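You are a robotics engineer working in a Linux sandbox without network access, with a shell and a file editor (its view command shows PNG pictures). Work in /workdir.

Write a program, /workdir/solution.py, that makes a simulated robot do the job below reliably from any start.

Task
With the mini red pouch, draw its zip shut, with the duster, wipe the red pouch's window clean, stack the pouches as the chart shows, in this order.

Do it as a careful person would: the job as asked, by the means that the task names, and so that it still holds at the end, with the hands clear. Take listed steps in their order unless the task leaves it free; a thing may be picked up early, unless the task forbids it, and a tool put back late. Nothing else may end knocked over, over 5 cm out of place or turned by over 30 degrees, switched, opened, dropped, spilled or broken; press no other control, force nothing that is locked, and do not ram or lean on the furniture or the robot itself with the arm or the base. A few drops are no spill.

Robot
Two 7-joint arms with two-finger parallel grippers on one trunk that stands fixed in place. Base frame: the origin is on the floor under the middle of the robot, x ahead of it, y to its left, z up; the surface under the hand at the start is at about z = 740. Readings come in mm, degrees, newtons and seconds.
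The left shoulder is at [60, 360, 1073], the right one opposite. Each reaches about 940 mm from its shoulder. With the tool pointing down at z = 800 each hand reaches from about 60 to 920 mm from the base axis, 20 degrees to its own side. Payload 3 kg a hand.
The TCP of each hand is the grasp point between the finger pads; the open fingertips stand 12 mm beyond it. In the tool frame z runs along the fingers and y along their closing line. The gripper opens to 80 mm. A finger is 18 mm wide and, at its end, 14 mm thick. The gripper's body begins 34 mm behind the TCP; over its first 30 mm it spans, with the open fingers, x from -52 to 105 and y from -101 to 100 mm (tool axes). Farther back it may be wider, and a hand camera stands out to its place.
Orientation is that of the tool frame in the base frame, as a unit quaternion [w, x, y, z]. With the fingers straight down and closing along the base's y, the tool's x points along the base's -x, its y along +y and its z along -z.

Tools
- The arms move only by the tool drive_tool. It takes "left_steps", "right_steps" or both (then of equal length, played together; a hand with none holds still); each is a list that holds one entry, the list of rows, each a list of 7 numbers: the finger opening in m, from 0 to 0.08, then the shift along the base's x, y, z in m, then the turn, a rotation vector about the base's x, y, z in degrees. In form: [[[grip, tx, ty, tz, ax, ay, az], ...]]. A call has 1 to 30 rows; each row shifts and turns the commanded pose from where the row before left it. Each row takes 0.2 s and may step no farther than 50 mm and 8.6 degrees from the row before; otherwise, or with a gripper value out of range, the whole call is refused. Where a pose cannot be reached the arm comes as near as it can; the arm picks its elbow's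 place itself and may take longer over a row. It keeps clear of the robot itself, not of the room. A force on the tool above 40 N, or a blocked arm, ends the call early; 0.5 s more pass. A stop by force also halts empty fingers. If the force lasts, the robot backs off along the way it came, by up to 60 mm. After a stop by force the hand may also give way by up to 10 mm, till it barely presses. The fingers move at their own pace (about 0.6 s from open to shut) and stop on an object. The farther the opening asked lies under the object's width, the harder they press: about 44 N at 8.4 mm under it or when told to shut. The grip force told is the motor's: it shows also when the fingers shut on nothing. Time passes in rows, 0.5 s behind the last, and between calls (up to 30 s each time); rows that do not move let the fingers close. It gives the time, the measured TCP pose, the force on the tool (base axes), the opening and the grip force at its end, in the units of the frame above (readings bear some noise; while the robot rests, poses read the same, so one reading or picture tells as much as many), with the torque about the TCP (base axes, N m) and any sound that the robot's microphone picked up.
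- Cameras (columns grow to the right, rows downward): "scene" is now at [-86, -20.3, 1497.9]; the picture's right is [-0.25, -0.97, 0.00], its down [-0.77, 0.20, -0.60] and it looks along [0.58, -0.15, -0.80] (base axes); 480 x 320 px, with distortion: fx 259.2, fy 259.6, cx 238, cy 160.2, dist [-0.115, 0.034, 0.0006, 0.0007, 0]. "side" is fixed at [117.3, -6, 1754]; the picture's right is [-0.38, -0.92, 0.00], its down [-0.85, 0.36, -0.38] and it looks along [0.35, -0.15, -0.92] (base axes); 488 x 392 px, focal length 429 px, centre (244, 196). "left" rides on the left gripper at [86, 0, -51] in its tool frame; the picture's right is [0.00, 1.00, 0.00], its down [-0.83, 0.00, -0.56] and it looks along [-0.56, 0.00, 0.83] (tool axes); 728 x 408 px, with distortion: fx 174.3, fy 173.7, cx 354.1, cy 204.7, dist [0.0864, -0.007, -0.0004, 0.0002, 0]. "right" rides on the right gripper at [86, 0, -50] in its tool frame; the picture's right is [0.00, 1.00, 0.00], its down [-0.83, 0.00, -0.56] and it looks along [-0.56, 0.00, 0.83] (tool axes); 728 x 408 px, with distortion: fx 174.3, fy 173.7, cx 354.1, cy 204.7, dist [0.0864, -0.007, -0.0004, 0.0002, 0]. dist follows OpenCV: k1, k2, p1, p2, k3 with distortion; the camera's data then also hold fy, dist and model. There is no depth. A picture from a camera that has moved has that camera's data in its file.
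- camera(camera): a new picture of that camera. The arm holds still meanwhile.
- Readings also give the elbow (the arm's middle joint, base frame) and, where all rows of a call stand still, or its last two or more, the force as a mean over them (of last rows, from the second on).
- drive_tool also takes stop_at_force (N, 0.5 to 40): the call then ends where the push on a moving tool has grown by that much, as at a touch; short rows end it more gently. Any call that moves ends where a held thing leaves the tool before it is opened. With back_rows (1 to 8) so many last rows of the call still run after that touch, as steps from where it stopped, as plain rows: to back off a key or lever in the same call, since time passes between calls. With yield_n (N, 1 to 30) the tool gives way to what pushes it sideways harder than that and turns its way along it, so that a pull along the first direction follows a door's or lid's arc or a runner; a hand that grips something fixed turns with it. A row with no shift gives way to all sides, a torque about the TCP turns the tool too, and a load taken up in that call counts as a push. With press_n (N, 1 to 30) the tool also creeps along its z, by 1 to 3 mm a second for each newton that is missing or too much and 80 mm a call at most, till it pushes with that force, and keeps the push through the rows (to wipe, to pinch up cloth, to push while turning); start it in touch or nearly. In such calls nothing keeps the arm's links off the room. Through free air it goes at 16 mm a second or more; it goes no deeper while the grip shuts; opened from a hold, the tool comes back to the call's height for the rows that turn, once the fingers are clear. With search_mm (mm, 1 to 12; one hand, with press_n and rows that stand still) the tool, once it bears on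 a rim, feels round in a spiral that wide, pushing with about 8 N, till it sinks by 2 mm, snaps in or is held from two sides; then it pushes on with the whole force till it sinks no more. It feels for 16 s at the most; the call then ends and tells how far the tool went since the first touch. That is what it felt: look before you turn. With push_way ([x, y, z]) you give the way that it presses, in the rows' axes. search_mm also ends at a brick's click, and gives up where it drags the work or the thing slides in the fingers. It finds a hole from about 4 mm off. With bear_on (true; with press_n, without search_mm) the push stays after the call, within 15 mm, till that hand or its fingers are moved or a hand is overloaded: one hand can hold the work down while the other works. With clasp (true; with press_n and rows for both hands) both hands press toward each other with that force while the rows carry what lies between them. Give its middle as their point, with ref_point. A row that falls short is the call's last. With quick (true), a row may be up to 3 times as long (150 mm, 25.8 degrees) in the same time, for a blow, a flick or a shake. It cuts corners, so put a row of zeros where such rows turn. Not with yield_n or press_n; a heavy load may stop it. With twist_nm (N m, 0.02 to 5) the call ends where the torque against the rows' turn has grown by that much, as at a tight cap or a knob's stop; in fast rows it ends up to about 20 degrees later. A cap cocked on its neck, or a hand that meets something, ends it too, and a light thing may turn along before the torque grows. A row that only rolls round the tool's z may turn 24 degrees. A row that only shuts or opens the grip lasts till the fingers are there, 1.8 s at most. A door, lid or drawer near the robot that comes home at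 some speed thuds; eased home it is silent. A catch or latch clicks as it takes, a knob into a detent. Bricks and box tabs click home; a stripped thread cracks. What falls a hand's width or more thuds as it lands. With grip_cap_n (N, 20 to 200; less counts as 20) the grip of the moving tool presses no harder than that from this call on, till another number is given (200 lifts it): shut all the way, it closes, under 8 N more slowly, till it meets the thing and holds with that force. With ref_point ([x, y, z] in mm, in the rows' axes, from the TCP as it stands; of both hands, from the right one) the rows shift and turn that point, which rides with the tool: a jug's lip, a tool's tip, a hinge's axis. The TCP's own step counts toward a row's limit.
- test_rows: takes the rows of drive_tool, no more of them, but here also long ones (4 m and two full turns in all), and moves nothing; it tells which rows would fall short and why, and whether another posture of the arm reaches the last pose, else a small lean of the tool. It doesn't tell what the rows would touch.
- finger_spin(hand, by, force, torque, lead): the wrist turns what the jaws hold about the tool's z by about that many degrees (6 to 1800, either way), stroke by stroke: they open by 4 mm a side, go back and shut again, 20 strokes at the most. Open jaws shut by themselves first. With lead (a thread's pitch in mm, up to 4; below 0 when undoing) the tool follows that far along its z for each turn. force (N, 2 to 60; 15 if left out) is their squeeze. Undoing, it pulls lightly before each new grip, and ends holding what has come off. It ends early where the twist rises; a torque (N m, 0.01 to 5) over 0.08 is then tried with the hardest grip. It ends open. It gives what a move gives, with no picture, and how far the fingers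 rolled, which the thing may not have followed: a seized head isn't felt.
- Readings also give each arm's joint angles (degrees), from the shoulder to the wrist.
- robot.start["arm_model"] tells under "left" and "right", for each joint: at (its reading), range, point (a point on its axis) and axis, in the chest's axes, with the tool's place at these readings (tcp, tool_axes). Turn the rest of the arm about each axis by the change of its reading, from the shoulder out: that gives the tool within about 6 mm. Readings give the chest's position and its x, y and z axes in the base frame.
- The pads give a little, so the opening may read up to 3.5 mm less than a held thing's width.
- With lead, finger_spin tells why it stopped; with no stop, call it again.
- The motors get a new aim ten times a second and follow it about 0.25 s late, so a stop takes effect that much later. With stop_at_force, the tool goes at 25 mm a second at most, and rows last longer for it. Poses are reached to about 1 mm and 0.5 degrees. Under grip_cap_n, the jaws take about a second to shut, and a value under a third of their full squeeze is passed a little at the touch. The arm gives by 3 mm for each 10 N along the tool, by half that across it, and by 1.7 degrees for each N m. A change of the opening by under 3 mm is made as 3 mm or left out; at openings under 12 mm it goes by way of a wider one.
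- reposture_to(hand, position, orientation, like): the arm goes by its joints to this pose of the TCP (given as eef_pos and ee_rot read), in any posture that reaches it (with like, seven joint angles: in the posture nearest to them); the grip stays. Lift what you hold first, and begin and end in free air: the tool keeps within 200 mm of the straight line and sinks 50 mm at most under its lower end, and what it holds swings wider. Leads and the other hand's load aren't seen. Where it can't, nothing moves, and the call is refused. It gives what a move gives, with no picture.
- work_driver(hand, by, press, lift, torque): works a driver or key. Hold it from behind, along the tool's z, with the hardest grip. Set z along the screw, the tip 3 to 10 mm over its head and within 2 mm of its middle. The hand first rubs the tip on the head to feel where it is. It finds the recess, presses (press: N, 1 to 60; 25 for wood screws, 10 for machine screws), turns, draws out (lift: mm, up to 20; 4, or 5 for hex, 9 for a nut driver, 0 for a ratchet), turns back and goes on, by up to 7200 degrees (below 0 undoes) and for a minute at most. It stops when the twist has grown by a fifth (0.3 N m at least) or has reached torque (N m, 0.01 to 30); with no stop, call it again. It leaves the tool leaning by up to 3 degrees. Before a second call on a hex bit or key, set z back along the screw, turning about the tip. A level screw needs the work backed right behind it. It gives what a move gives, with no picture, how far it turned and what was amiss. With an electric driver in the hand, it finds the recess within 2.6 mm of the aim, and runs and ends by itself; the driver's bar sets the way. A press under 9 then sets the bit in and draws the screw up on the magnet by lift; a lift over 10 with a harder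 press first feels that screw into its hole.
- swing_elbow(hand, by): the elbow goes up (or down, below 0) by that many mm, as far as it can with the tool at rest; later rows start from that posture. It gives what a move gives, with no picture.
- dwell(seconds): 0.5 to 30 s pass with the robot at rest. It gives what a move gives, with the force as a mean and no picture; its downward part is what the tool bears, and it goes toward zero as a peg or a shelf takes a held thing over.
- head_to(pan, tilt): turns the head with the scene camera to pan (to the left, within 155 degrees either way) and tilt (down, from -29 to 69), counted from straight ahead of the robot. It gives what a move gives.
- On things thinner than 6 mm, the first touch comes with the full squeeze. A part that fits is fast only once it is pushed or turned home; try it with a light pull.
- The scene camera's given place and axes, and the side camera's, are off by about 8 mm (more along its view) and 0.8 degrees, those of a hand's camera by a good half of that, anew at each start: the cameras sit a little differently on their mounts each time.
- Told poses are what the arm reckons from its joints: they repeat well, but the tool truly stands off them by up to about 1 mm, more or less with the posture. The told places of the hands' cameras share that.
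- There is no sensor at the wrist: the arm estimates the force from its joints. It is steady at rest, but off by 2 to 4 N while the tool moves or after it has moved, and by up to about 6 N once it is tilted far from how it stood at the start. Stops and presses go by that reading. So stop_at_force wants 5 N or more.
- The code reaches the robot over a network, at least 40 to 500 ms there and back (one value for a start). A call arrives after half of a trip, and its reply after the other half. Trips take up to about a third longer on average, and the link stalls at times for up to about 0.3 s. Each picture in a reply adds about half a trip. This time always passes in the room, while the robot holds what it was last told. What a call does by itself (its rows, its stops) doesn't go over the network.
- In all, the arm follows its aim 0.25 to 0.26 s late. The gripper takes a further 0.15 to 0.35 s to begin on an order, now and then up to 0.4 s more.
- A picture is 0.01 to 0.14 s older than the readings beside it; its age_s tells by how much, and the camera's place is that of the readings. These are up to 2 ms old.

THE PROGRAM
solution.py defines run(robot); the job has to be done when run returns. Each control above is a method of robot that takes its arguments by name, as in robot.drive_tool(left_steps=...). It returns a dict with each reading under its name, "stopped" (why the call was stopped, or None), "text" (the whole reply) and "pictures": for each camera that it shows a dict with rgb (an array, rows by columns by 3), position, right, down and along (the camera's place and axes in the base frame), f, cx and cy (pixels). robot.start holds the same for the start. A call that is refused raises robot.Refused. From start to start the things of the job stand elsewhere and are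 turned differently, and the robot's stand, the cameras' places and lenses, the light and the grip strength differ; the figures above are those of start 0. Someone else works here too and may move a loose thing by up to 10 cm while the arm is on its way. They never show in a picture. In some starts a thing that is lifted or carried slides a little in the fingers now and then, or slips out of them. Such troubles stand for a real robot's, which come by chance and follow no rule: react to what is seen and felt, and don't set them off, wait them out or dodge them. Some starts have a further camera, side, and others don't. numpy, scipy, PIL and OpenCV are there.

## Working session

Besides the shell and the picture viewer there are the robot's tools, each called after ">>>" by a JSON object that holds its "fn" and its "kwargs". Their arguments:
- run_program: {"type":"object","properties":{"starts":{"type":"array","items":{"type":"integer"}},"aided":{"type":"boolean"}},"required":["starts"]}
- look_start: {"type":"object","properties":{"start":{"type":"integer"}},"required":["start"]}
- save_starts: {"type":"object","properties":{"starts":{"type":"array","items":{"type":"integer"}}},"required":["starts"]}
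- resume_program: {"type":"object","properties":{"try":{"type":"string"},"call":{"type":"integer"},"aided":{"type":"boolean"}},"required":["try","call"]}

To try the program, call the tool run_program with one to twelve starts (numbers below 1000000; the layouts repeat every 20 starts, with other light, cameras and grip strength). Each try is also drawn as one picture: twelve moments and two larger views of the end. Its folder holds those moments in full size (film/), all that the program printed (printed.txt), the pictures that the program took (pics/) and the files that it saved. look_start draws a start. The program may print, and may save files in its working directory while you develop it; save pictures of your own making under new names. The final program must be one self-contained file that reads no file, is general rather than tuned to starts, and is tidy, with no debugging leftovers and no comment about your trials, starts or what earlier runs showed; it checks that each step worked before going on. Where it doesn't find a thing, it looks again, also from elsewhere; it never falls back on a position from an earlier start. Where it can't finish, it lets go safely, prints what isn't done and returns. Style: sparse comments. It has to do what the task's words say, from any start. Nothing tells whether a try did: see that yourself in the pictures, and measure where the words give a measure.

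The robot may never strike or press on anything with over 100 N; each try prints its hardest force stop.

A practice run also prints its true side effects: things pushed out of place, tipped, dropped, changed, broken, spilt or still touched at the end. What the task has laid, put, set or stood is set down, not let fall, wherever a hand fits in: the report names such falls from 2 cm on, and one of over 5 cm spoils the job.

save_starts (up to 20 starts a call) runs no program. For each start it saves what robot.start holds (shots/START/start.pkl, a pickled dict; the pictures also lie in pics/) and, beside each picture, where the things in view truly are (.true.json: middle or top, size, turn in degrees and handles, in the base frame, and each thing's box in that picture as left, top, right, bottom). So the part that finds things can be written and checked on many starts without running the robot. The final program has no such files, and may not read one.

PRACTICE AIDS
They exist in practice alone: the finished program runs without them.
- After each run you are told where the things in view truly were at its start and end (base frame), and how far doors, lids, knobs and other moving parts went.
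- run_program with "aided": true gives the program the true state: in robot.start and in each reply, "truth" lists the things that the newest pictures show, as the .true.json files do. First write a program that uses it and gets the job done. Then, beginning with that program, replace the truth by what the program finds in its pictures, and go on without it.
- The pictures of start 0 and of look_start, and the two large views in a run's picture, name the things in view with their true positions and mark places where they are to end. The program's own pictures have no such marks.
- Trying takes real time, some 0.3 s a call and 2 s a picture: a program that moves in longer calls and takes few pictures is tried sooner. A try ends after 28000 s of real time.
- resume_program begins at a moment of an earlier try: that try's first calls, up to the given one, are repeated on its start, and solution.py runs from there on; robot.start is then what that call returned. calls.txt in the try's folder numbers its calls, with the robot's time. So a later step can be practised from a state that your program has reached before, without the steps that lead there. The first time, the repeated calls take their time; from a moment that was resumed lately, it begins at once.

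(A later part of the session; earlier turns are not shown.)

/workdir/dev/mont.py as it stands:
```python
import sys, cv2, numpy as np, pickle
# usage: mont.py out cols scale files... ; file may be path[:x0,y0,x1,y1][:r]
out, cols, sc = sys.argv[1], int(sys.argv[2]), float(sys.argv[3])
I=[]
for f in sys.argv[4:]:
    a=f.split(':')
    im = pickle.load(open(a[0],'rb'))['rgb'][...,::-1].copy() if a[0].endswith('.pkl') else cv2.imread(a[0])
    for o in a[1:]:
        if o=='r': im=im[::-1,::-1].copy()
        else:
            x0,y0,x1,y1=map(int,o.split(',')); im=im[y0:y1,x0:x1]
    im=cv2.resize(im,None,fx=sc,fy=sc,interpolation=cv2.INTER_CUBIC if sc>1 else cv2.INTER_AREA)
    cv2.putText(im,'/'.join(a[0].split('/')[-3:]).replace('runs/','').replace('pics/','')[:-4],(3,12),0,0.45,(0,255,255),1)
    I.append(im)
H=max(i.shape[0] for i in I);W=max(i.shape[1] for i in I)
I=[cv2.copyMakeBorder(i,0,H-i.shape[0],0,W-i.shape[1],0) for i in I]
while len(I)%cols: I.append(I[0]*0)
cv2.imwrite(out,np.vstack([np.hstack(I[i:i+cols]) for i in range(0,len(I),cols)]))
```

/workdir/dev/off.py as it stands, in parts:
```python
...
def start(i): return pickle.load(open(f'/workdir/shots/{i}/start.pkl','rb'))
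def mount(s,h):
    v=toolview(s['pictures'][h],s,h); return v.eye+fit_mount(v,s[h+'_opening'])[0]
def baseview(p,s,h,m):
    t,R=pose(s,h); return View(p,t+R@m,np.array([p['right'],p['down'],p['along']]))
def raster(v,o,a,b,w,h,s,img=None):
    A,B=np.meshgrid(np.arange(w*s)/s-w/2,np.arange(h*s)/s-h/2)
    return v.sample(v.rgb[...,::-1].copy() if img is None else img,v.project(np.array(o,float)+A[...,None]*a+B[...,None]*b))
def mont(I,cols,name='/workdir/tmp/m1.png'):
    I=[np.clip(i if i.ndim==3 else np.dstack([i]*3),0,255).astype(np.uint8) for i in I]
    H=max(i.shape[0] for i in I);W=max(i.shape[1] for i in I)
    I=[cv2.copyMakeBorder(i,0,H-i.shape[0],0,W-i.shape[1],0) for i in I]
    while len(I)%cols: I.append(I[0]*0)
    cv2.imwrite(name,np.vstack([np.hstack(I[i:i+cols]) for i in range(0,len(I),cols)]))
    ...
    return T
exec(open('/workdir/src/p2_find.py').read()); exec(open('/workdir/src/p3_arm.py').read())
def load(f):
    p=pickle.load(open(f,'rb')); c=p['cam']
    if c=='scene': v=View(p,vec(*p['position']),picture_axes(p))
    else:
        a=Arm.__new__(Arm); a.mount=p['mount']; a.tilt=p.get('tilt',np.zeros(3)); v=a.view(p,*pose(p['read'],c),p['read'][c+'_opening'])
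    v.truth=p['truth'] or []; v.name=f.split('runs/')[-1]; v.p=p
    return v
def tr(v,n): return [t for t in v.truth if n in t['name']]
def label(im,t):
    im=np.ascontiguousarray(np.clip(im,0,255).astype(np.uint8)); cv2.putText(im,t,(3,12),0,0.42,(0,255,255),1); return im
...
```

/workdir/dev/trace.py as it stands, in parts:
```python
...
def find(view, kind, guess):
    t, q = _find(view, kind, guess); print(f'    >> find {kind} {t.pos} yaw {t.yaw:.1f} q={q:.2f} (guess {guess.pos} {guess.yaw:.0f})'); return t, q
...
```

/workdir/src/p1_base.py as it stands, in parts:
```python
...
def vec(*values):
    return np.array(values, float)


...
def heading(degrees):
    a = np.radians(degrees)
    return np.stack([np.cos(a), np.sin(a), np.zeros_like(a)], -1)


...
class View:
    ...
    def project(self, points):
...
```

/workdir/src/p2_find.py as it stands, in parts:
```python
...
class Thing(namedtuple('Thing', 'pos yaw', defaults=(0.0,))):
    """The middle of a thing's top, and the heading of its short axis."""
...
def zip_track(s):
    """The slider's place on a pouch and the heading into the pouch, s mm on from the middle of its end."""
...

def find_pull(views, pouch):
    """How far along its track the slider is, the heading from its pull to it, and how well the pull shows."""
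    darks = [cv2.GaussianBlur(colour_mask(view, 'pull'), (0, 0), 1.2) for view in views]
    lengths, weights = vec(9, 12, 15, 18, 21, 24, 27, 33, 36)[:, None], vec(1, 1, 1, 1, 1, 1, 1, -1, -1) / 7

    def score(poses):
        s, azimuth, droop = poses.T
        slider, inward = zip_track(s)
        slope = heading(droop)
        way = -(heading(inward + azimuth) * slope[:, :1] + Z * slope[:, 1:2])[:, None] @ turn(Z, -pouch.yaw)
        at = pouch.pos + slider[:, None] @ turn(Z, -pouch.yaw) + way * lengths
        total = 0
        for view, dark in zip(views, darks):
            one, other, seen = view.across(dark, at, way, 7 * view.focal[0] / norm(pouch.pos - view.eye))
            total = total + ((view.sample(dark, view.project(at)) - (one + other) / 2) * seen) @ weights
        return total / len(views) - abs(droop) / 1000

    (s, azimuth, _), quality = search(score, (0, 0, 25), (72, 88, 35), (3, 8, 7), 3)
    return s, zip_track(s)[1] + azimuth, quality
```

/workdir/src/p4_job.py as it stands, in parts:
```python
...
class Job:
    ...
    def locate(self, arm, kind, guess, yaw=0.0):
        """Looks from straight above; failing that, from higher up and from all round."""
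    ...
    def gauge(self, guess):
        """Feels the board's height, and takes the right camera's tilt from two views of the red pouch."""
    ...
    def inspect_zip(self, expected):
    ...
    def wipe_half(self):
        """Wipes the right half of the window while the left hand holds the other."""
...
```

View /workdir/tmp/m1.png

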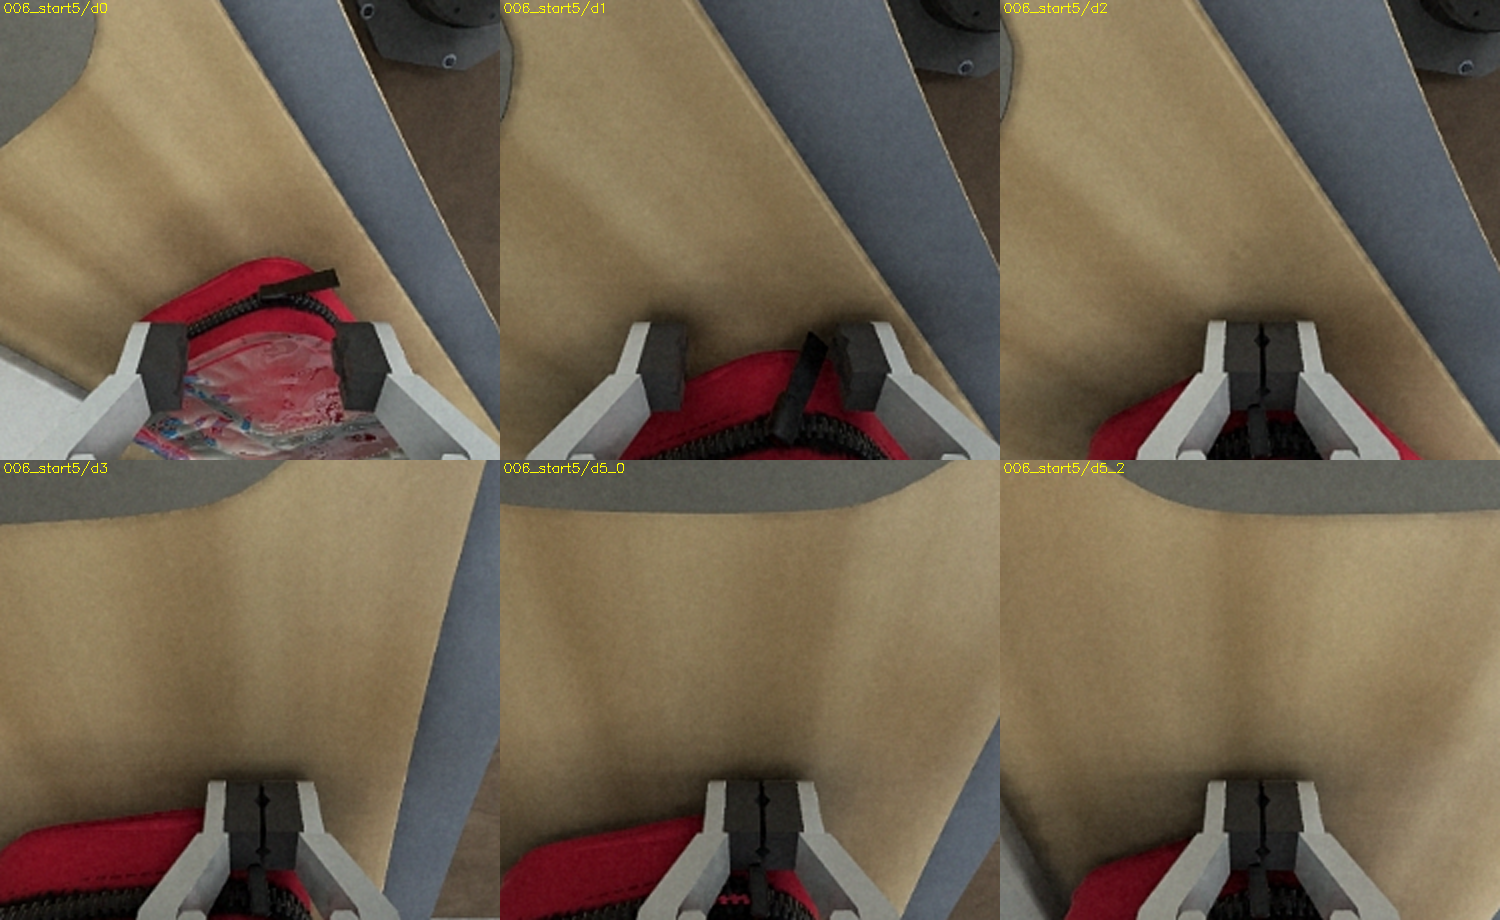

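```bash
cd /workdir && python dev/mont.py tmp/m1.png 3 2 runs/005_start5/d0.pkl:230,100,480,330 runs/005_start5/d1.pkl:230,130,480,360 runs/005_start5/d3.pkl:230,130,480,360 runs/003_start5/b_front.pkl:180,60,430,290:r runs/003_start5/b_right.pkl:290,80,540,310:r runs/016_start4/037_shut_zip.inspect_zip.pkl:250,70,500,300 runs/016_start0/037_shut_zip.inspect_zip.pkl:250,70,500,300 runs/016_start11/041_shut_zip.inspect_zip.pkl:250,70,500,300 runs/016_start3/037_shut_zip.inspect_zip.pkl:250,70,500,300
```

```text
(no output)
```

View /workdir/tmp/m1.png

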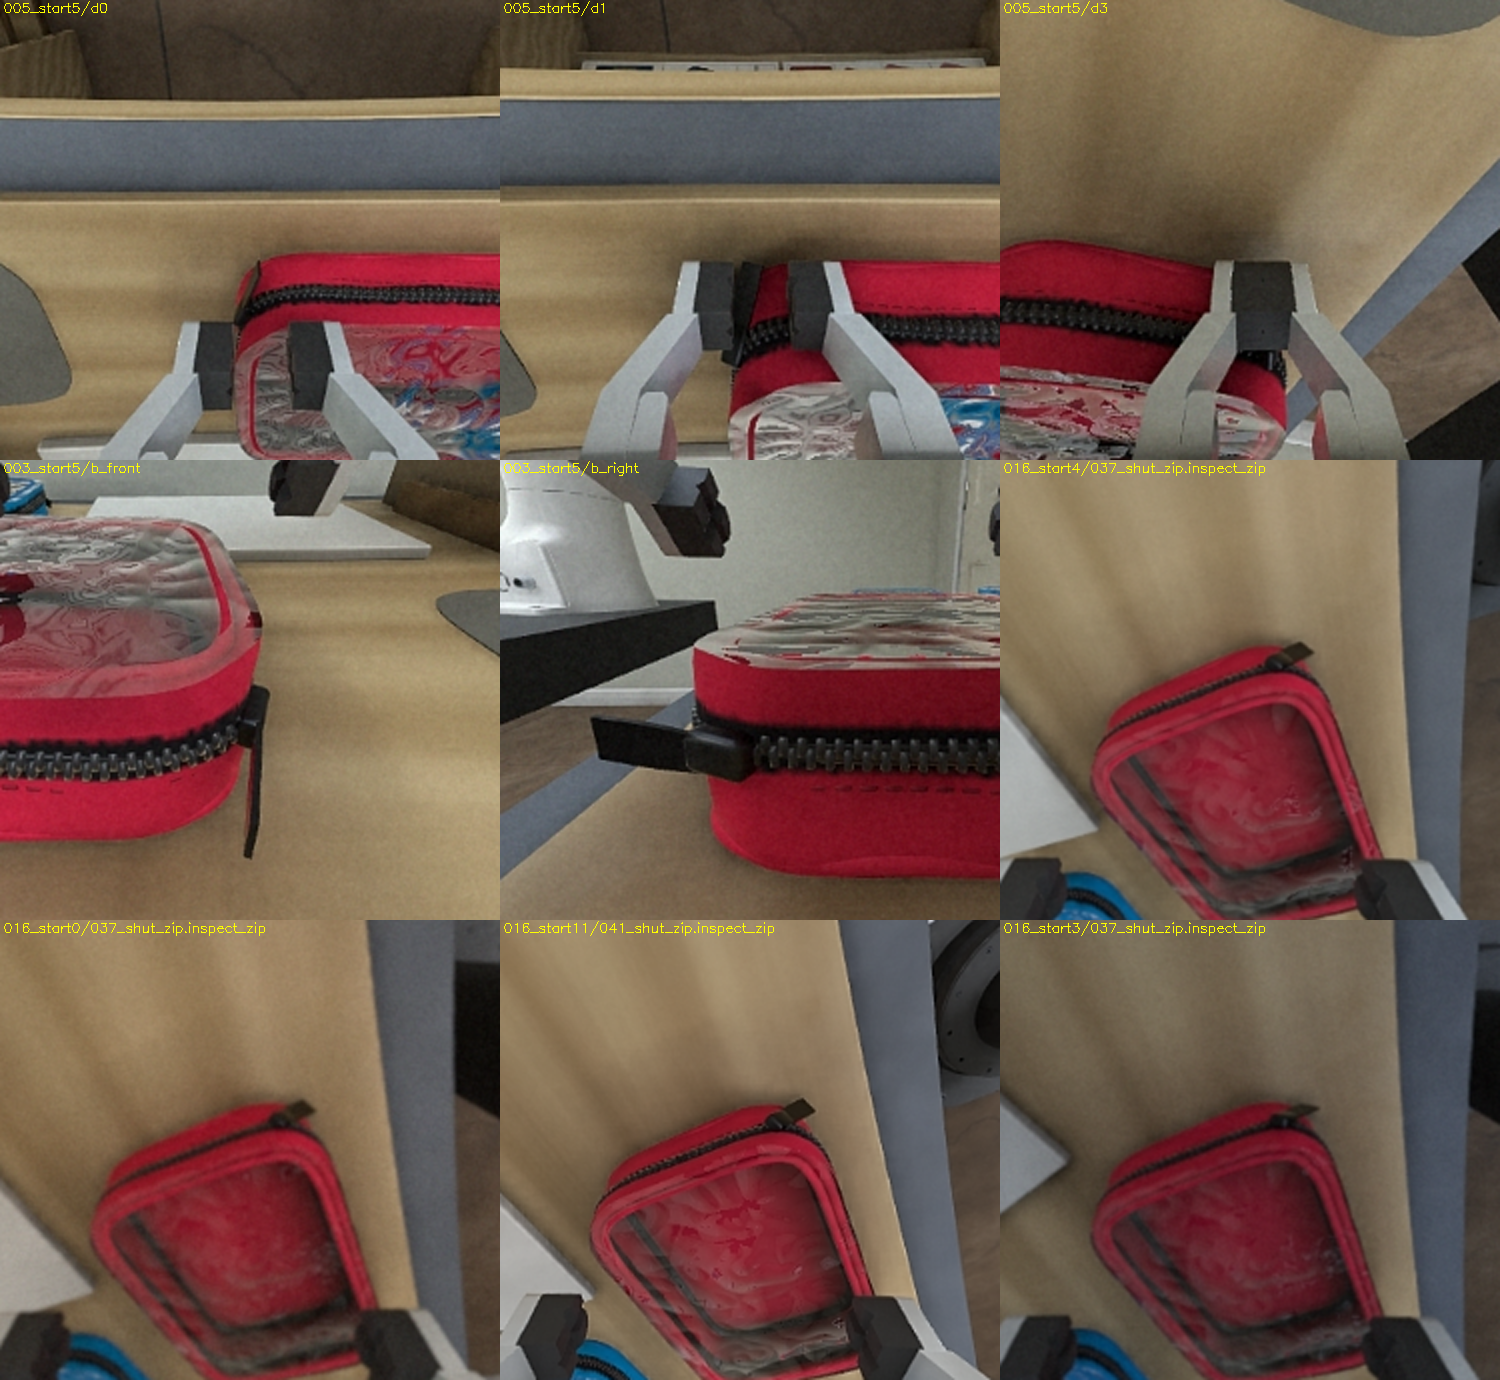

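```bash
cd /workdir && cat > tmp/a.py <<'E'
exec(open('/workdir/dev/off.py').read())
I=[]
for s in (0,4,8,16):
    fs=sorted(glob.glob(f'runs/016_start{s}/*gauge.locate.pkl'))[-1:]+sorted(glob.glob(f'runs/016_start{s}/*inspect_zip.locate.pkl'))[:1]+sorted(glob.glob(f'runs/016_start{s}/*inspect_zip.pkl'))[:1]+sorted(glob.glob(f'runs/016_start{s}/*wipe_half.locate.pkl'))[:2]
    for f in fs:
        v=load(f); c=tr(v,'red')[0]['centre']
        t,q=find(v,'red',Thing(vec(c[0],c[1],785),0))
        I.append(label(raster(v,t.pos,-heading(t.yaw+90),-heading(t.yaw),160,112,2)*1.3,f[9:22]+f[22:30]))
mont(I,5)
E
python tmp/a.py
```

```text
(no output)
```

View /workdir/tmp/m1.png

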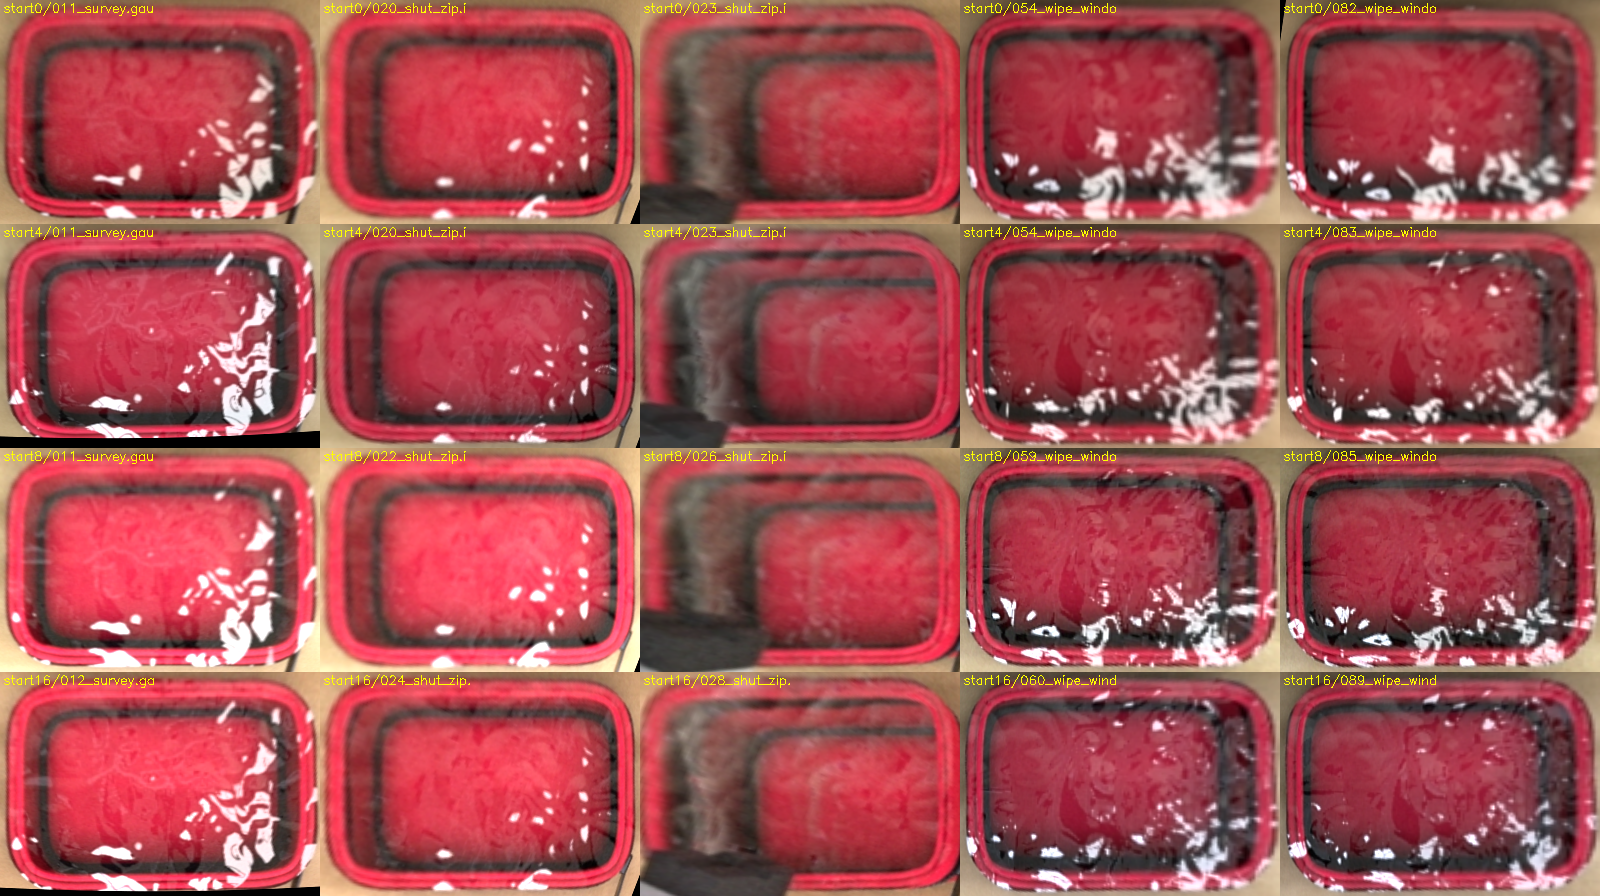

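```bash
cd /workdir && cat > dev/log.sh <<'E'
#!/bin/bash
# log.sh run start from to
f=/workdir/runs/$1_start$2/trace.txt; [ -f $f ] || f=/workdir/runs/$1_start$2/printed.txt
awk -v a=$3 -v b=$4 '/^\[[0-9]+\]/{n=substr($1,2)+0} n>=a&&n<=b' $f | sed -E 's/ q=\[[^]]*\]//; s/ r=[0-9]+//; s/ +/ /g; s/\[ /[/g; s/ \]/]/g; s/ \[\[.*//; s/(build_stack|add_layer|wipe_window|shut_zip)\.//g' | grep -v " pic " | cut -c1-${5:-170}
E
chmod +x dev/log.sh; dev/log.sh 016 20 19 62; dev/log.sh 016 12 19 40
```

```text
[19] t=36.9 locate.swing r [581. -237.8 946.2] a=[0 0 0] e=0.6 F=[0.2 0.4 0.3] o=79.9 g=0.0
 >> find plate [540.6 -243.4 757.2] yaw 0.2 q=0.89 (guess [534.1 -241.1 757.2] 0)
[21] t=39.3 take_card.locate.swing r [514.2 -388.4 1008.3] a=[0 0 0] e=1.3 F=[-1. 0.4 1.2] o=79.9 g=0.1
 >> find rack [526.1 -500.8 859.2] yaw 0.0 q=0.96 (guess [526.6 -463.1 859.2] -90)
[23] t=42.7 take_card r [526.5 -500.4 890.9] a=[0 0 0] e=0.7 F=[0. 0.4 -0.4] o=15.6 g=0.0
[24] t=45.1 take_card r [526.9 -500.8 846.6] a=[0 0 0] e=0.9 F=[0.1 0.6 0.8] o=15.6 g=0.1
[25] t=47.0 take_card r [526.1 -500.4 845.6] a=[0 0 0] e=0.7 F=[-0.3 -1.2 -0.1] o=1.7 g=22.3
[26] t=49.8 take_card r [525.9 -501.2 975.7] a=[0 0 0] e=0.7 F=[0.6 0.5 -0.1] o=1.7 g=22.7
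 T packing card [525, -502, 934] 0.0 90 
[27] t=51.7 lay_card.swing r [546.7 -243.3 975.4] a=[90 0 22] e=0.9 F=[-1. 0.9 -1.9] o=1.7 g=23.5
 T packing card [561, -244, 937] 90.0 68 
 >> find plate [542.1 -242.6 757.2] yaw 0.2 q=0.62 (guess [540.6 -243.4 757.2] 0)
[29] t=54.3 lay_card r [546.5 -243.5 849.1] a=[90 0 22] e=0.6 F=[-0.6 -0.5 -0.6] o=1.7 g=23.3
 T packing card [561, -244, 811] 90.0 68 
[30] t=56.1 lay_card r [546.5 -243.4 848.5] a=[90 0 22] e=0.6 F=[-0.6 -0.1 -0.9] o=79.7 g=0.1
 T packing card [544, -244, 799] 90.0 48 
[31] t=59.8 lay_card r [508.8 -243.3 782.4] a=[90 0 14] e=0.5 F=[-0.5 0.2 0.] o=79.7 g=0.1
 T packing card [553, -244, 758] 90.0 0 
[32] t=61.8 locate r [509.6 -244. 903.7] a=[90 0 14] e=1.1 F=[0.7 0.4 -1.1] o=79.7 g=0.0
[33] t=65.2 locate.swing r [588.1 -239.7 927.9] a=[0 0 0] e=0.7 F=[0.8 -0.2 0.1] o=79.7 g=0.1
 >> find card [553.4 -243. 759.2] yaw -0.5 q=0.73 (guess [540.6 -243.4 759.2] 0)
LAYER card [12.8 0.4 2.] -0.75
[35] t=67.1 next_pouch.locate.swing r [542. -118.9 916.3] a=[45 0 0] e=0.4 F=[0. 0.6 0.] o=79.7 g=0.0
[36] t=68.7 next_pouch.locate.swing r [545.3 2.1 904.1] a=[90 0 0] e=0.6 F=[-0.3 -0.9 0.1] o=79.7 g=0.0
[37] t=69.7 next_pouch.locate r [545.6 2. 902.8] a=[90 0 0] e=0.2 F=[0. -0.2 0.3] o=79.7 g=0.1
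 >> find blue [544.9 -30.5 773.7] yaw -0.2 q=0.84 (guess [549.1 -25.1 773.7] 0)
[39] t=72.9 take_pouch r [500.6 -30.3 769.7] a=[90 0 0] e=1.5 F=[0.2 -0.9 2.7] o=29.5 g=0.1
 T mini blue pouch [545, -34, 759] 772.0
[40] t=75.5 take_pouch r [501. -30. 769.7] a=[90 0 0] e=1.7 F=[-0.9 -0.8 5.1] o=2.9 g=23.2
 T packing card [553, -244, 758] 89.0 0 
 T mini blue pouch [541, -34, 760] 773.0
[41] t=78.6 take_pouch r [519.6 -30.7 918.3] a=[90 0 0] e=0.8 F=[0.9 -0.1 0.2] o=2.9 g=23.4
 T mini blue pouch [533, -34, 865] 919.0
[42] t=81.9 lay_pouch r [512.5 -243. 918.] a=[90 0 0] e=0.6 F=[-0.1 0.1 -0.5] o=2.9 g=23.3
 T mini blue pouch [525, -246, 865] 919.0
[44] t=86.4 lay_pouch r [500.8 -243. 786.1] a=[90 0 0] e=0.9 F=[-0.7 -0.9 2.] o=2.9 g=23.0
 T mini blue pouch [539, -247, 772] 787.0
[45] t=87.8 lay_pouch r [500. -242.9 785.2] a=[90 0 0] e=0.6 F=[0.6 -0.9 0.4] o=15.4 g=3.3
 T mini blue pouch [543, -246, 771] 784.0
[46] t=89.5 lay_pouch r [500.5 -242.8 838.3] a=[90 0 0] e=0.3 F=[0.1 -0.7 -0.3] o=14.9 g=3.1
 T mini blue pouch [537, -246, 797] 834.0
[47] t=90.5 locate r [500.1 -242.9 904.5] a=[90 0 0] e=0.6 F=[-0.3 -0.5 -0.8] o=13.9 g=0.0 STOP stopped in row 2 (right hand): the held thing left the tool; the commanded
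 T mini red pouch [365, -141, 767] 786.0
 T mini blue pouch [468, -245, 770] 790.0
add_layer: stopped in row 2 (right hand): the held thing left the tool; the commanded pose is now the measured one
[48] t=91.8 let_go r [499.5 -243.2 949.4] a=[90 0 0] e=0.7 F=[0.6 -0.3 -1.2] o=13.9 g=0.1
[49] t=93.0 let_go r [499.6 -282.7 1040.1] a=[90 0 0] e=0.8 F=[0.2 0.8 -0.2] o=13.9 g=0.1
[50] t=95.4 let_go.park.swing r [419.8 -580.1 1020.2] a=[0 0 0] e=0.5 F=[0.6 0.1 0.5] o=13.9 g=0.1
[51] t=97.9 next_pouch.locate.swing r [388.6 -191.9 962.7] a=[45 0 0] e=0.7 F=[-0.6 -0.3 0.5] o=13.9 g=0.1
[52] t=101.1 next_pouch.locate.swing r [547. 195.7 904.4] a=[90 0 0] e=0.6 F=[-0.1 0.5 0.4] o=13.9 g=0.1
[53] t=102.5 next_pouch.locate r [546.9 195.4 902.3] a=[90 0 0] e=0.4 F=[0.3 0.2 0.4] o=79.9 g=0.0
 >> find blue [544.1 156.9 773.7] yaw 0.5 q=0.87 (guess [550.6 168.4 773.7] 0)
[55] t=105.7 take_pouch r [499.7 156.7 769.9] a=[90 0 0] e=1.7 F=[1.4 -0.2 3.8] o=28.8 g=0.3
 T mini blue pouch [543, 154, 759] 772.0
[56] t=108.3 take_pouch r [499.8 156.6 770.3] a=[90 0 0] e=2.1 F=[0.3 0.5 3.7] o=2.9 g=23.0
 T mini blue pouch [540, 154, 760] 773.0
[57] t=111.4 take_pouch r [520.1 156.6 918.6] a=[90 0 0] e=0.6 F=[0.7 0.4 -0.1] o=2.9 g=23.3
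 T mini blue pouch [535, 154, 866] 919.0
[58] t=116.5 lay_pouch r [512.5 -243.2 918.5] a=[90 0 0] e=0.3 F=[0.4 1.6 -0.4] o=2.9 g=22.8
 T mini blue pouch [527, -246, 866] 919.0
[60] t=120.9 lay_pouch r [500.8 -242.9 787.6] a=[90 0 0] e=2.4 F=[1.3 -0.2 6.8] o=2.9 g=23.0
 T mini red pouch [363, -140, 767] 786.0
 T mini blue pouch [541, -247, 782] 804.0
 T mini blue pouch [463, -245, 766] 780.0
[61] t=123.0 lay_pouch r [501. -242.6 788.9] a=[90 0 0] e=3.8 F=[1.2 -1. 3.6] o=15.6 g=3.0
 T mini blue pouch [544, -246, 782] 802.0
[62] t=124.7 lay_pouch r [500.2 -243.6 838.5] a=[90 0 0] e=0.7 F=[0.4 -0.5 -0.3] o=14.9 g=2.6
 T mini blue pouch [463, -245, 768] 783.0
[19] t=34.0 locate.swing r [719.3 -260.6 936.8] a=[0 0 0] e=0.7 F=[-0.9 -0.8 0.1] o=79.4 g=0.0
 >> find plate [681.2 -265. 757.] yaw 2.2 q=0.70 (guess [671.2 -261.5 757.] 3)
[21] t=36.5 take_card.locate.swing r [610.4 -383.4 998.6] a=[0 0 0] e=1.4 F=[-0.5 -1.7 0.] o=79.4 g=0.0
 >> find rack [625.4 -465.6 859.] yaw -0.5 q=1.04 (guess [620.4 -455.2 859.] -90)
[23] t=40.4 take_card r [625.8 -465.8 890.7] a=[0 0 0] e=0.5 F=[-1.8 -1.3 0.5] o=15.6 g=0.0
[24] t=42.8 take_card r [625.9 -465.9 846.6] a=[0 0 0] e=0.9 F=[-1.5 -0.7 1.] o=15.6 g=0.1
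[25] t=44.6 take_card r [624.7 -465.8 845.5] a=[0 0 0] e=0.9 F=[-1.4 -0.8 1.2] o=1.5 g=36.2
[26] t=46.7 take_card r [624.7 -465.4 975.2] a=[0 0 0] e=1.1 F=[-1.4 -2.1 -0.4] o=1.1 g=36.0
 T packing card [625, -466, 914] 0.0 90 
[27] t=49.0 lay_card.swing r [687. -265. 975.9] a=[92 0 22] e=0.3 F=[-0.9 -0.7 0.] o=0.8 g=36.3
 T packing card [625, -429, 804] 0.0 87 
 T packing card [710, -264, 920] 92.0 67 
 >> find plate [682.3 -263.9 757.] yaw 1.9 q=0.78 (guess [681.2 -265. 757.] 2)
[29] t=51.6 lay_card r [688. -264.1 851.2] a=[92 0 22] e=2.7 F=[-1.1 -0.3 4.3] o=1.1 g=35.5
 T packing card [718, -262, 798] 92.0 59 
 T white stacking plate [682, -268, 762] 92.0 14 
[30] t=53.9 lay_card r [688.3 -263.9 851.5] a=[92 0 22] e=3.1 F=[-1. -0.2 -1.] o=80.2 g=0.0
 T packing card [725, -264, 758] 93.0 0 
 T white stacking plate [681, -268, 753] 92.0 0 
[31] t=57.6 lay_card r [649.6 -265.6 781.7] a=[92 0 14] e=0.9 F=[-0.3 -1.3 1.5] o=80.2 g=0.0
[32] t=58.8 locate r [649.3 -265.9 903.9] a=[92 0 14] e=0.3 F=[-0.7 -1.2 -0.9] o=80.2 g=0.1
[33] t=61.5 locate.swing r [726.9 -263.8 919.3] a=[0 0 0] e=0.5 F=[-1.9 -1.3 -0.1] o=80.2 g=0.0
 >> find card [725.3 -262.8 759.] yaw 2.4 q=0.82 (guess [681.2 -265. 759.] 2)
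[35] t=62.7 locate.swing r [726.5 -261.5 919.6] a=[0 0 0] e=0.5 F=[-1.6 -0.8 0.3] o=80.2 g=0.0
 >> find card [725.3 -262.4 759.] yaw 2.7 q=0.82 (guess [725.3 -262.8 759.] 2)
LAYER card [44.1 2.6 2.] 0.5
[37] t=64.5 next_pouch.locate.swing r [624.3 -130.4 912.3] a=[45 0 0] e=0.7 F=[-1.3 -1.8 -0.7] o=80.2 g=0.1
[38] t=66.2 next_pouch.locate.swing r [637. 0.1 904.2] a=[90 0 0] e=0.4 F=[-0.7 -1.6 0.3] o=80.2 g=0.0
[39] t=67.1 next_pouch.locate r [636.9 -0.3 893.5] a=[90 0 0] e=0.6 F=[-0.2 -1.5 -0.1] o=80.2 g=0.1
 >> find blue [644.5 -30.4 773.5] yaw 0.0 q=0.77 (guess [638.4 -29.2 773.5] 0)
```

```bash
cd /workdir && for s in 12 20 21 23 24 28; do echo "== $s"; dev/log.sh 016 $s 19 400 | grep -A1 -E "take_card r \[[0-9. -]* 97[0-9]\.|take_pouch [rl] \[[0-9. -]* 9[0-9][0-9]\." | grep -v "^--" | sed -E 's/ a=.*o=/ o=/' | paste - - ; done
```

```text
== 12
[26] t=46.7 take_card r [624.7 -465.4 975.2] o=1.1 g=36.0	 T packing card [625, -466, 914] 0.0 90 
[43] t=76.0 take_pouch r [620.3 -30.6 918.1] o=3.0 g=18.7	 T mini blue pouch [634, -34, 866] 920.0
[59] t=109.8 take_pouch r [619.8 156.8 918.2] o=3.0 g=22.6	 T mini blue pouch [635, 154, 867] 920.0
[75] t=144.5 take_pouch r [455. 131.6 918.9] o=3.0 g=22.3	 T mini blue pouch [468, 128, 866] 920.0
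== 20
[26] t=49.8 take_card r [525.9 -501.2 975.7] o=1.7 g=22.7	 T packing card [525, -502, 934] 0.0 90 
[41] t=78.6 take_pouch r [519.6 -30.7 918.3] o=2.9 g=23.4	 T mini blue pouch [533, -34, 865] 919.0
[57] t=111.4 take_pouch r [520.1 156.6 918.6] o=2.9 g=23.3	 T mini blue pouch [535, 154, 866] 919.0
[73] t=147.9 take_pouch r [355.3 130.9 917.8] o=2.9 g=22.6	 T mini blue pouch [369, 129, 864] 918.0
== 21
[26] t=46.3 take_card r [574.3 -416.1 975.3] o=1.5 g=32.9	 T packing card [574, -416, 933] 0.0 90 
[43] t=75.5 take_pouch r [570.7 18.4 917.9] o=2.9 g=20.1	 T mini blue pouch [584, 17, 865] 919.0
[59] t=108.4 take_pouch r [570.8 205. 918.2] o=2.9 g=19.8	 T mini blue pouch [585, 203, 866] 919.0
[92] t=162.9 take_pouch r [405.6 180. 918.1] o=2.9 g=20.2	 T mini blue pouch [418, 178, 865] 919.0
== 23
[26] t=46.6 take_card r [574.6 -515.3 976.1] o=1.6 g=19.8	 T packing card [575, -516, 934] 0.0 90 
[41] t=70.6 take_pouch r [570.1 -81.4 918.2] o=3.1 g=20.1	 T mini blue pouch [584, -83, 866] 919.0
[57] t=101.4 take_pouch r [569.3 105.4 917.5] o=3.1 g=20.0	 T mini blue pouch [585, 103, 866] 919.0
== 24
[26] t=46.2 take_card r [723.3 -417.5 976.3] o=1.6 g=26.1	 T packing card [725, -417, 933] 0.0 90 
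[41] t=74.0 take_pouch r [720.5 16.5 917.9] o=2.9 g=26.4	 T mini blue pouch [733, 17, 865] 918.0
[57] t=105.4 next_pouch.take_pouch l [720.2 207.2 919.2] o=2.9 g=22.0	 T mini blue pouch [737, 203, 868] 920.0
[83] t=146.1 next_pouch.take_pouch l [688.2 17. 917.9] o=2.9 g=25.8	 T mini blue pouch [703, 14, 867] 919.0
== 28
[27] t=47.1 take_card r [525. -417. 975.] o=1.6 g=32.3	 T packing card [524, -416, 933] 1.0 90 
[42] t=73.5 take_pouch r [521.3 16.6 918.1] o=3.0 g=19.5	 T mini blue pouch [534, 17, 866] 920.0
[62] t=104.2 take_card r [523.2 -381.3 975.8] o=1.6 g=31.9	 T packing card [525, -380, 934] 1.0 90 
[77] t=132.2 take_pouch r [520.4 204.3 917.3] o=3.0 g=20.4	 T mini blue pouch [534, 204, 866] 919.0
[93] t=167.8 take_pouch r [356.2 179.5 918.3] o=3.0 g=19.3	 T mini blue pouch [368, 179, 866] 920.0
```

```bash
cd /workdir && python dev/mont.py tmp/m1.png 2 1 $(ls runs/016_start20/*lay_card.pkl | head -1) $(ls runs/016_start12/*lay_card.pkl | head -1) $(ls runs/016_start20/*lay_pouch.pkl | head -1) $(ls runs/016_start23/*lay_pouch.pkl | head -1) $(ls runs/016_start23/*lay_card.pkl | head -1)  $(ls runs/016_start23/*take_card.locate.pkl | head -1)
```

```text
(no output)
```

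View /workdir/tmp/m1.png

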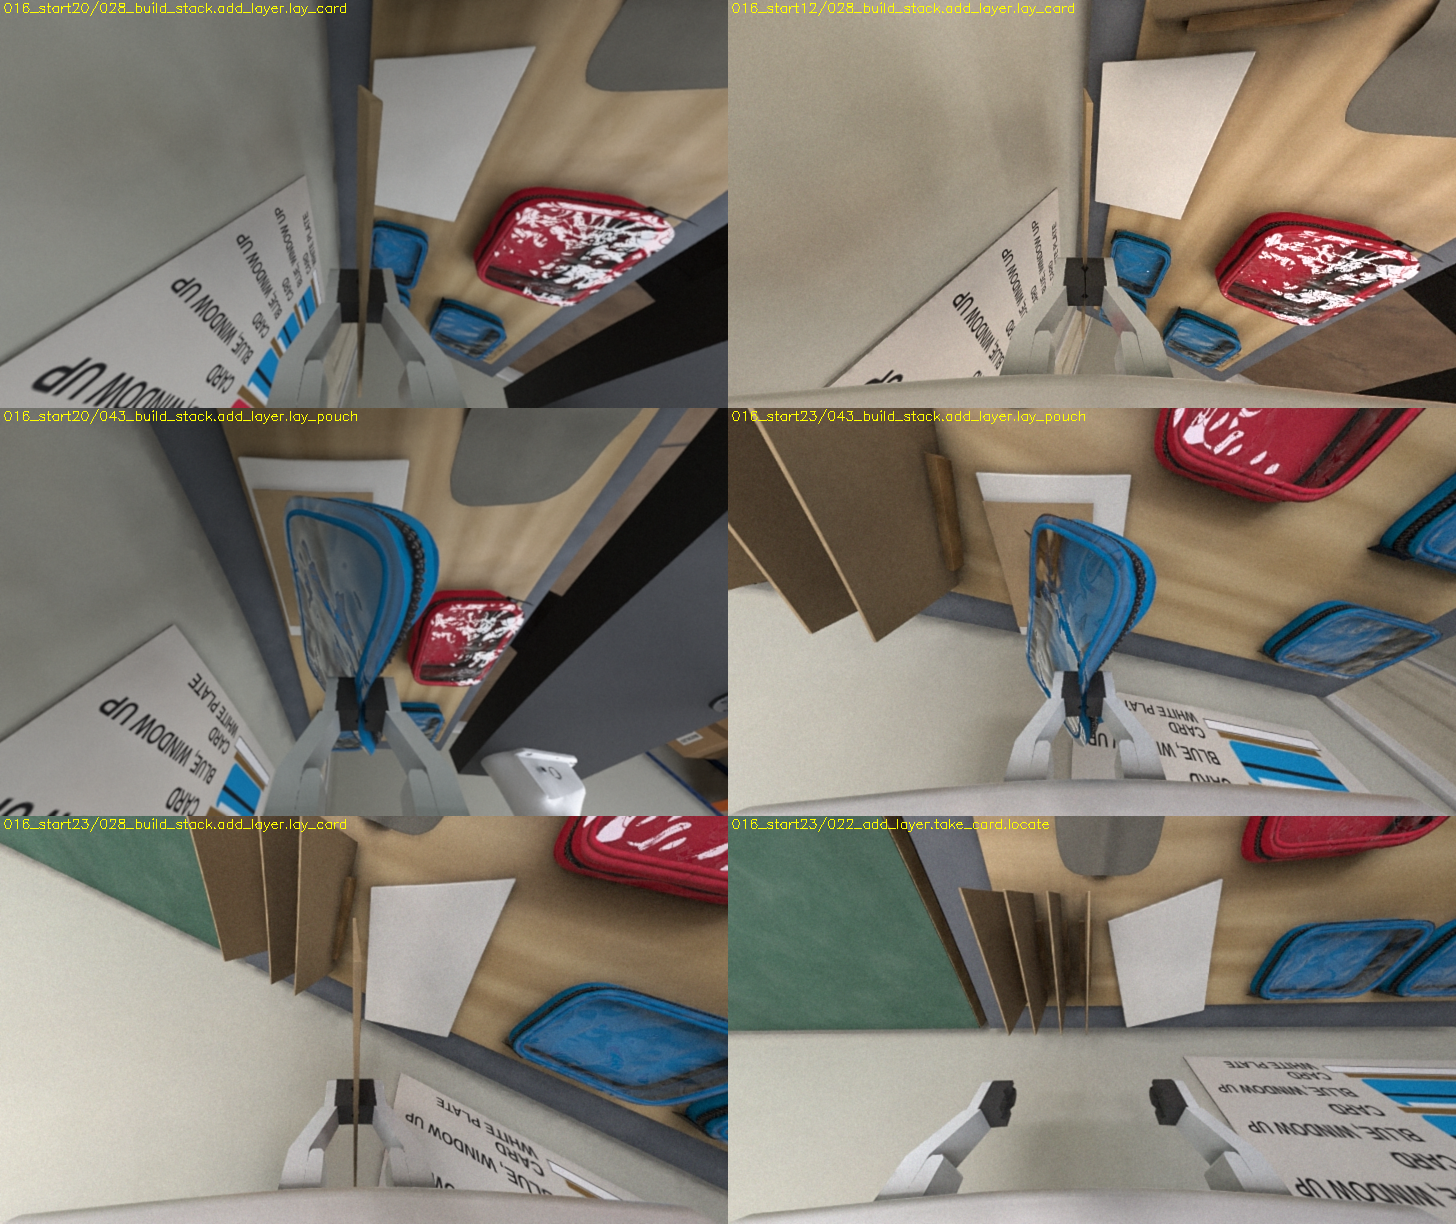

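```bash
cd /workdir && cat > tmp/a.py <<'E'
exec(open('/workdir/dev/off.py').read())
m=mount(start(5),'right'); print(m)
def ld(f):
    p=pickle.load(open(f,'rb')); return baseview(p,p['read'],'right',m)
from scipy.optimize import least_squares
V={'front':ld('runs/003_start5/b_front.pkl'),'right':ld('runs/003_start5/b_right.pkl'),'d0':ld('runs/005_start5/d0.pkl'),'e0':ld('runs/006_start5/d0.pkl')}
def fr(x,y): return (429-(x/2-.25),289-((y-460)/2-.25))
def ri(x,y): return (539-((x-500)/2-.25),309-((y-460)/2-.25))
def d(x,y): return (230+x/2-.25,100+y/2-.25)
P={'tip top':{'right':ri(591,717),'e0':d(339,285),'d0':d(259,271),'front':fr(248,826)},
   'tip low':{'right':ri(598,758),'e0':d(334,269),'d0':d(260,261),'front':fr(249,857)},
   'slider back':{'right':ri(688,752),'e0':d(287,291),'front':fr(253,726)},
   'slider front':{'right':ri(752,756),'e0':d(260,295)}}
for k,o in P.items():
    r=least_squares(lambda x:np.concatenate([V[n].project(x)-u for n,u in o.items()]),[420,-110,770]); print(k,r.x-(470,-40,785),abs(r.fun).max())
E
python tmp/a.py; cat > tmp/b.py <<'E'
exec(open('/workdir/dev/off.py').read())
src=open('/workdir/src/p2_find.py').read()
exec(src[src.index('def find_pull'):].replace("(s, azimuth, _), quality","(s, azimuth, droop), quality").replace("+ azimuth, quality","+ azimuth, droop, quality"))
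for s in (0,3,4,8,11,16):
  for k in (0,1):
    a=load(sorted(glob.glob(f'runs/016_start{s}/*inspect_zip.locate.pkl'))[k]); b=load(sorted(glob.glob(f'runs/016_start{s}/*inspect_zip.pkl'))[k])
    T=tr(a,'red')[0]; c=T['centre']
    t,q=find(a,'red',Thing(vec(c[0],c[1],785),0)); t2,q2=find(b,'red',t)
    S,az,dr,q=find_pull([a,b],t)
    tip=zip_track(S)[0]-30*(heading(az)*np.cos(np.radians(dr))+Z*np.sin(np.radians(dr)))
    print(s,k,t.pos,round(t.yaw,1),t2.pos-t.pos,round(q2,2),vec(S,az,dr,q),tip)
E
python tmp/b.py
```

```text
[ 92.83  -3.57 -54.07]
tip top [-64.33 -67.59 -13.02] 1.5075503787796265
tip low [-64.17 -68.4  -20.37] 0.9032653149888006
slider back [-45.19 -74.07 -15.73] 1.995036477660733
slider front [-34.77 -76.82 -15.7 ] 0.37952271777237456
0 0 [ 370.88 -140.88  785.  ] 0.5 [-1.12 -0.62  0.  ] 0.76 [-34.5  -10.11   4.     0.41] [-64.7  -69.96 -14.09]
0 1 [ 373.88 -140.12  785.  ] 2.0 [-1.12 -0.25  0.  ] 0.75 [-27.75   0.44  -1.25   0.41] [-57.9  -76.98 -11.35]
3 0 [ 420.12 -189.75  785.  ] 0.2 [ 0.   -2.25  0.  ] 0.79 [-28.5   -7.4   11.     0.47] [-57.95 -72.89 -17.72]
3 1 [ 425.75 -190.12  785.  ] 4.5 [-1.12 -1.88  0.  ] 0.76 [-27.    -1.72   4.     0.46] [-56.99 -75.89 -14.09]
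4 0 [570.5  -90.88 785.  ] -0.2 [ 0.   -1.12  0.  ] 0.77 [-33.75 -12.27   5.75   0.6 ] [-63.62 -69.15 -15.01]
4 1 [577.12 -92.12 785.  ] 4.8 [ 0.  -1.5  0. ] 0.73 [-24.     2.     0.5    0.49] [-53.98 -77.85 -12.26]
8 0 [369.75 -90.12 785.  ] 0.0 [ 0.12 -1.12  0.  ] 0.74 [-30.    -9.07  11.     0.41] [-59.48 -71.83 -17.72]
8 1 [374.38 -89.75 785.  ] 2.8 [-0.25 -1.5   0.  ] 0.73 [-27.75  -1.56   7.5    0.41] [-57.64 -75.94 -15.92]
11 0 [ 520.5 -190.5  785. ] -0.2 [-0.75 -1.12  0.  ] 0.71 [-30.    -9.07  11.     0.51] [-59.48 -71.83 -17.72]
11 1 [ 520.12 -190.12  785.  ] -0.5 [ 0.5  -1.88  0.  ] 0.7 [-24.75   2.     2.25   0.52] [-54.71 -77.85 -13.18]
16 0 [519.75 -40.5  785.  ] 0.0 [ 0.12 -1.5   0.  ] 0.7 [-32.25 -10.59   9.25   0.46] [-61.96 -70.52 -16.82]
16 1 [521.75 -40.12 785.  ] 2.0 [ 0.5  -1.88  0.  ] 0.69 [-26.25   0.    -1.25   0.42] [-56.24 -76.8  -11.35]
```

```bash
cd /workdir && cat dev/e7.py | head -14 | cut -c1-200; ls runs/008_start5/*.pkl runs/007_start5/*.pkl | xargs -n1 basename | tr '\n' ' '; cut -c1-230 runs/008_start5/printed.txt | sed -E 's/rerr=\[[^]]*\]//; s/q=\[[^]]*\].*//' | head -12;  python dev/mont.py tmp/m1.png 3 1.6 runs/004_start5/c_back.pkl:200,50,530,330 runs/007_start5/d5_2.pkl:200,120,530,400 runs/007_start5/d5_4.pkl:200,120,530,400 $(ls -tr runs/008_start5/*.pkl | head -2 | sed 's/$/:200,50,530,330/') runs/007_start5/d6l.pkl:200,50,530,330
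```

```text
def track(s, off):
    a, bb, r = 49.5, 73, 24
    if s <= a - r: return V(s, -bb - off, 0), 90
    s -= a - r
    if s <= r * np.pi / 2:
        t = s / r
        return V(a - r + (r + off) * np.sin(t), -bb + r - (r + off) * np.cos(t), 0), 90 + np.degrees(t)
    return V(a + off, -bb + r + s - r * np.pi / 2, 0), 180
def run(robot):
    b = Bot(robot); b.grip['right'] = 0
    c = V(473, -41, 0); N = 'mini red pouch'; P = Rz(3)
    RL = Rz(-50) @ rot('y', -17) @ DOWN
    b.go('left', c + V(-5, 33, 830), RL, g=50)
    b.go('left', c + V(-5, 33, 772), speed=8); tr(b, N, c)
d4.pkl d4l.pkl d5_0.pkl d5_1.pkl d5_2.pkl d5_3.pkl d5_4.pkl d6l.pkl d6s.pkl d4l.pkl d5_0.pkl d5_1.pkl d5_2.pkl d5_3.pkl d5_4.pkl d6.pkl d7.pkl [1] t=21.6 left pos=[ 4.633e+02 -8.000e-01  8.296e+02] err=[ 0.3  0.2 -0.4]  F=[-1.1  3.  -2.2] open=40.0 gf=0.0 
[2] t=24.4 left pos=[463.6  -2.2 772.1] err=[ 0.6 -1.2  4.1]  F=[-1.1  1.8  8.5] open=39.8 gf=0.1 
       {'centre': [471.0, -43.0, 763.0], 'corners': [[425.0, 26.0, 762.0], [434.0, -131.0, 753.0], [523.0, -107.0, 763.0], [514.0, 31.0, 761.0]], 'top_z': 785.0}
[3] pic left d4l real=4.4
[4] t=30.6 right pos=[ 528.3 -118.2  766.5] err=[-0.3 -0.6  0.5]  F=[-3.6  0.  -0.6] open=1.4 gf=37.3 
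       {'centre': [477.0, -39.0, 763.0], 'corners': [[423.0, 25.0, 761.0], [443.0, -112.0, 762.0], [530.0, -120.0, 755.0], [511.0, 38.0, 761.0]], 'top_z': 787.0}
[5] pic right d5_0 real=4.0
[6] t=33.6 right pos=[542.1 -93.5 766.5] err=[ 2.  -1.2  0.5]  F=[ 2.7 -3.6  0.7] open=1.4 gf=37.1 
       {'centre': [478.0, -29.0, 764.0], 'corners': [[414.0, 24.0, 762.0], [457.0, -107.0, 762.0], [544.0, -94.0, 755.0], [498.0, 53.0, 762.0]], 'top_z': 786.0}
[7] pic right d5_1 real=2.8
[8] t=35.9 right pos=[541.4 -83.8 766.1] err=[ 1.8 -0.5  0.1]  F=[ 4.7 -3.9 -0.5] open=1.4 gf=37.0 
       {'centre': [475.0, -24.0, 763.0], 'corners': [[407.0, 24.0, 762.0], [459.0, -104.0, 761.0], [543.0, -84.0, 755.0], [489.0, 59.0, 762.0]], 'top_z': 786.0}
```

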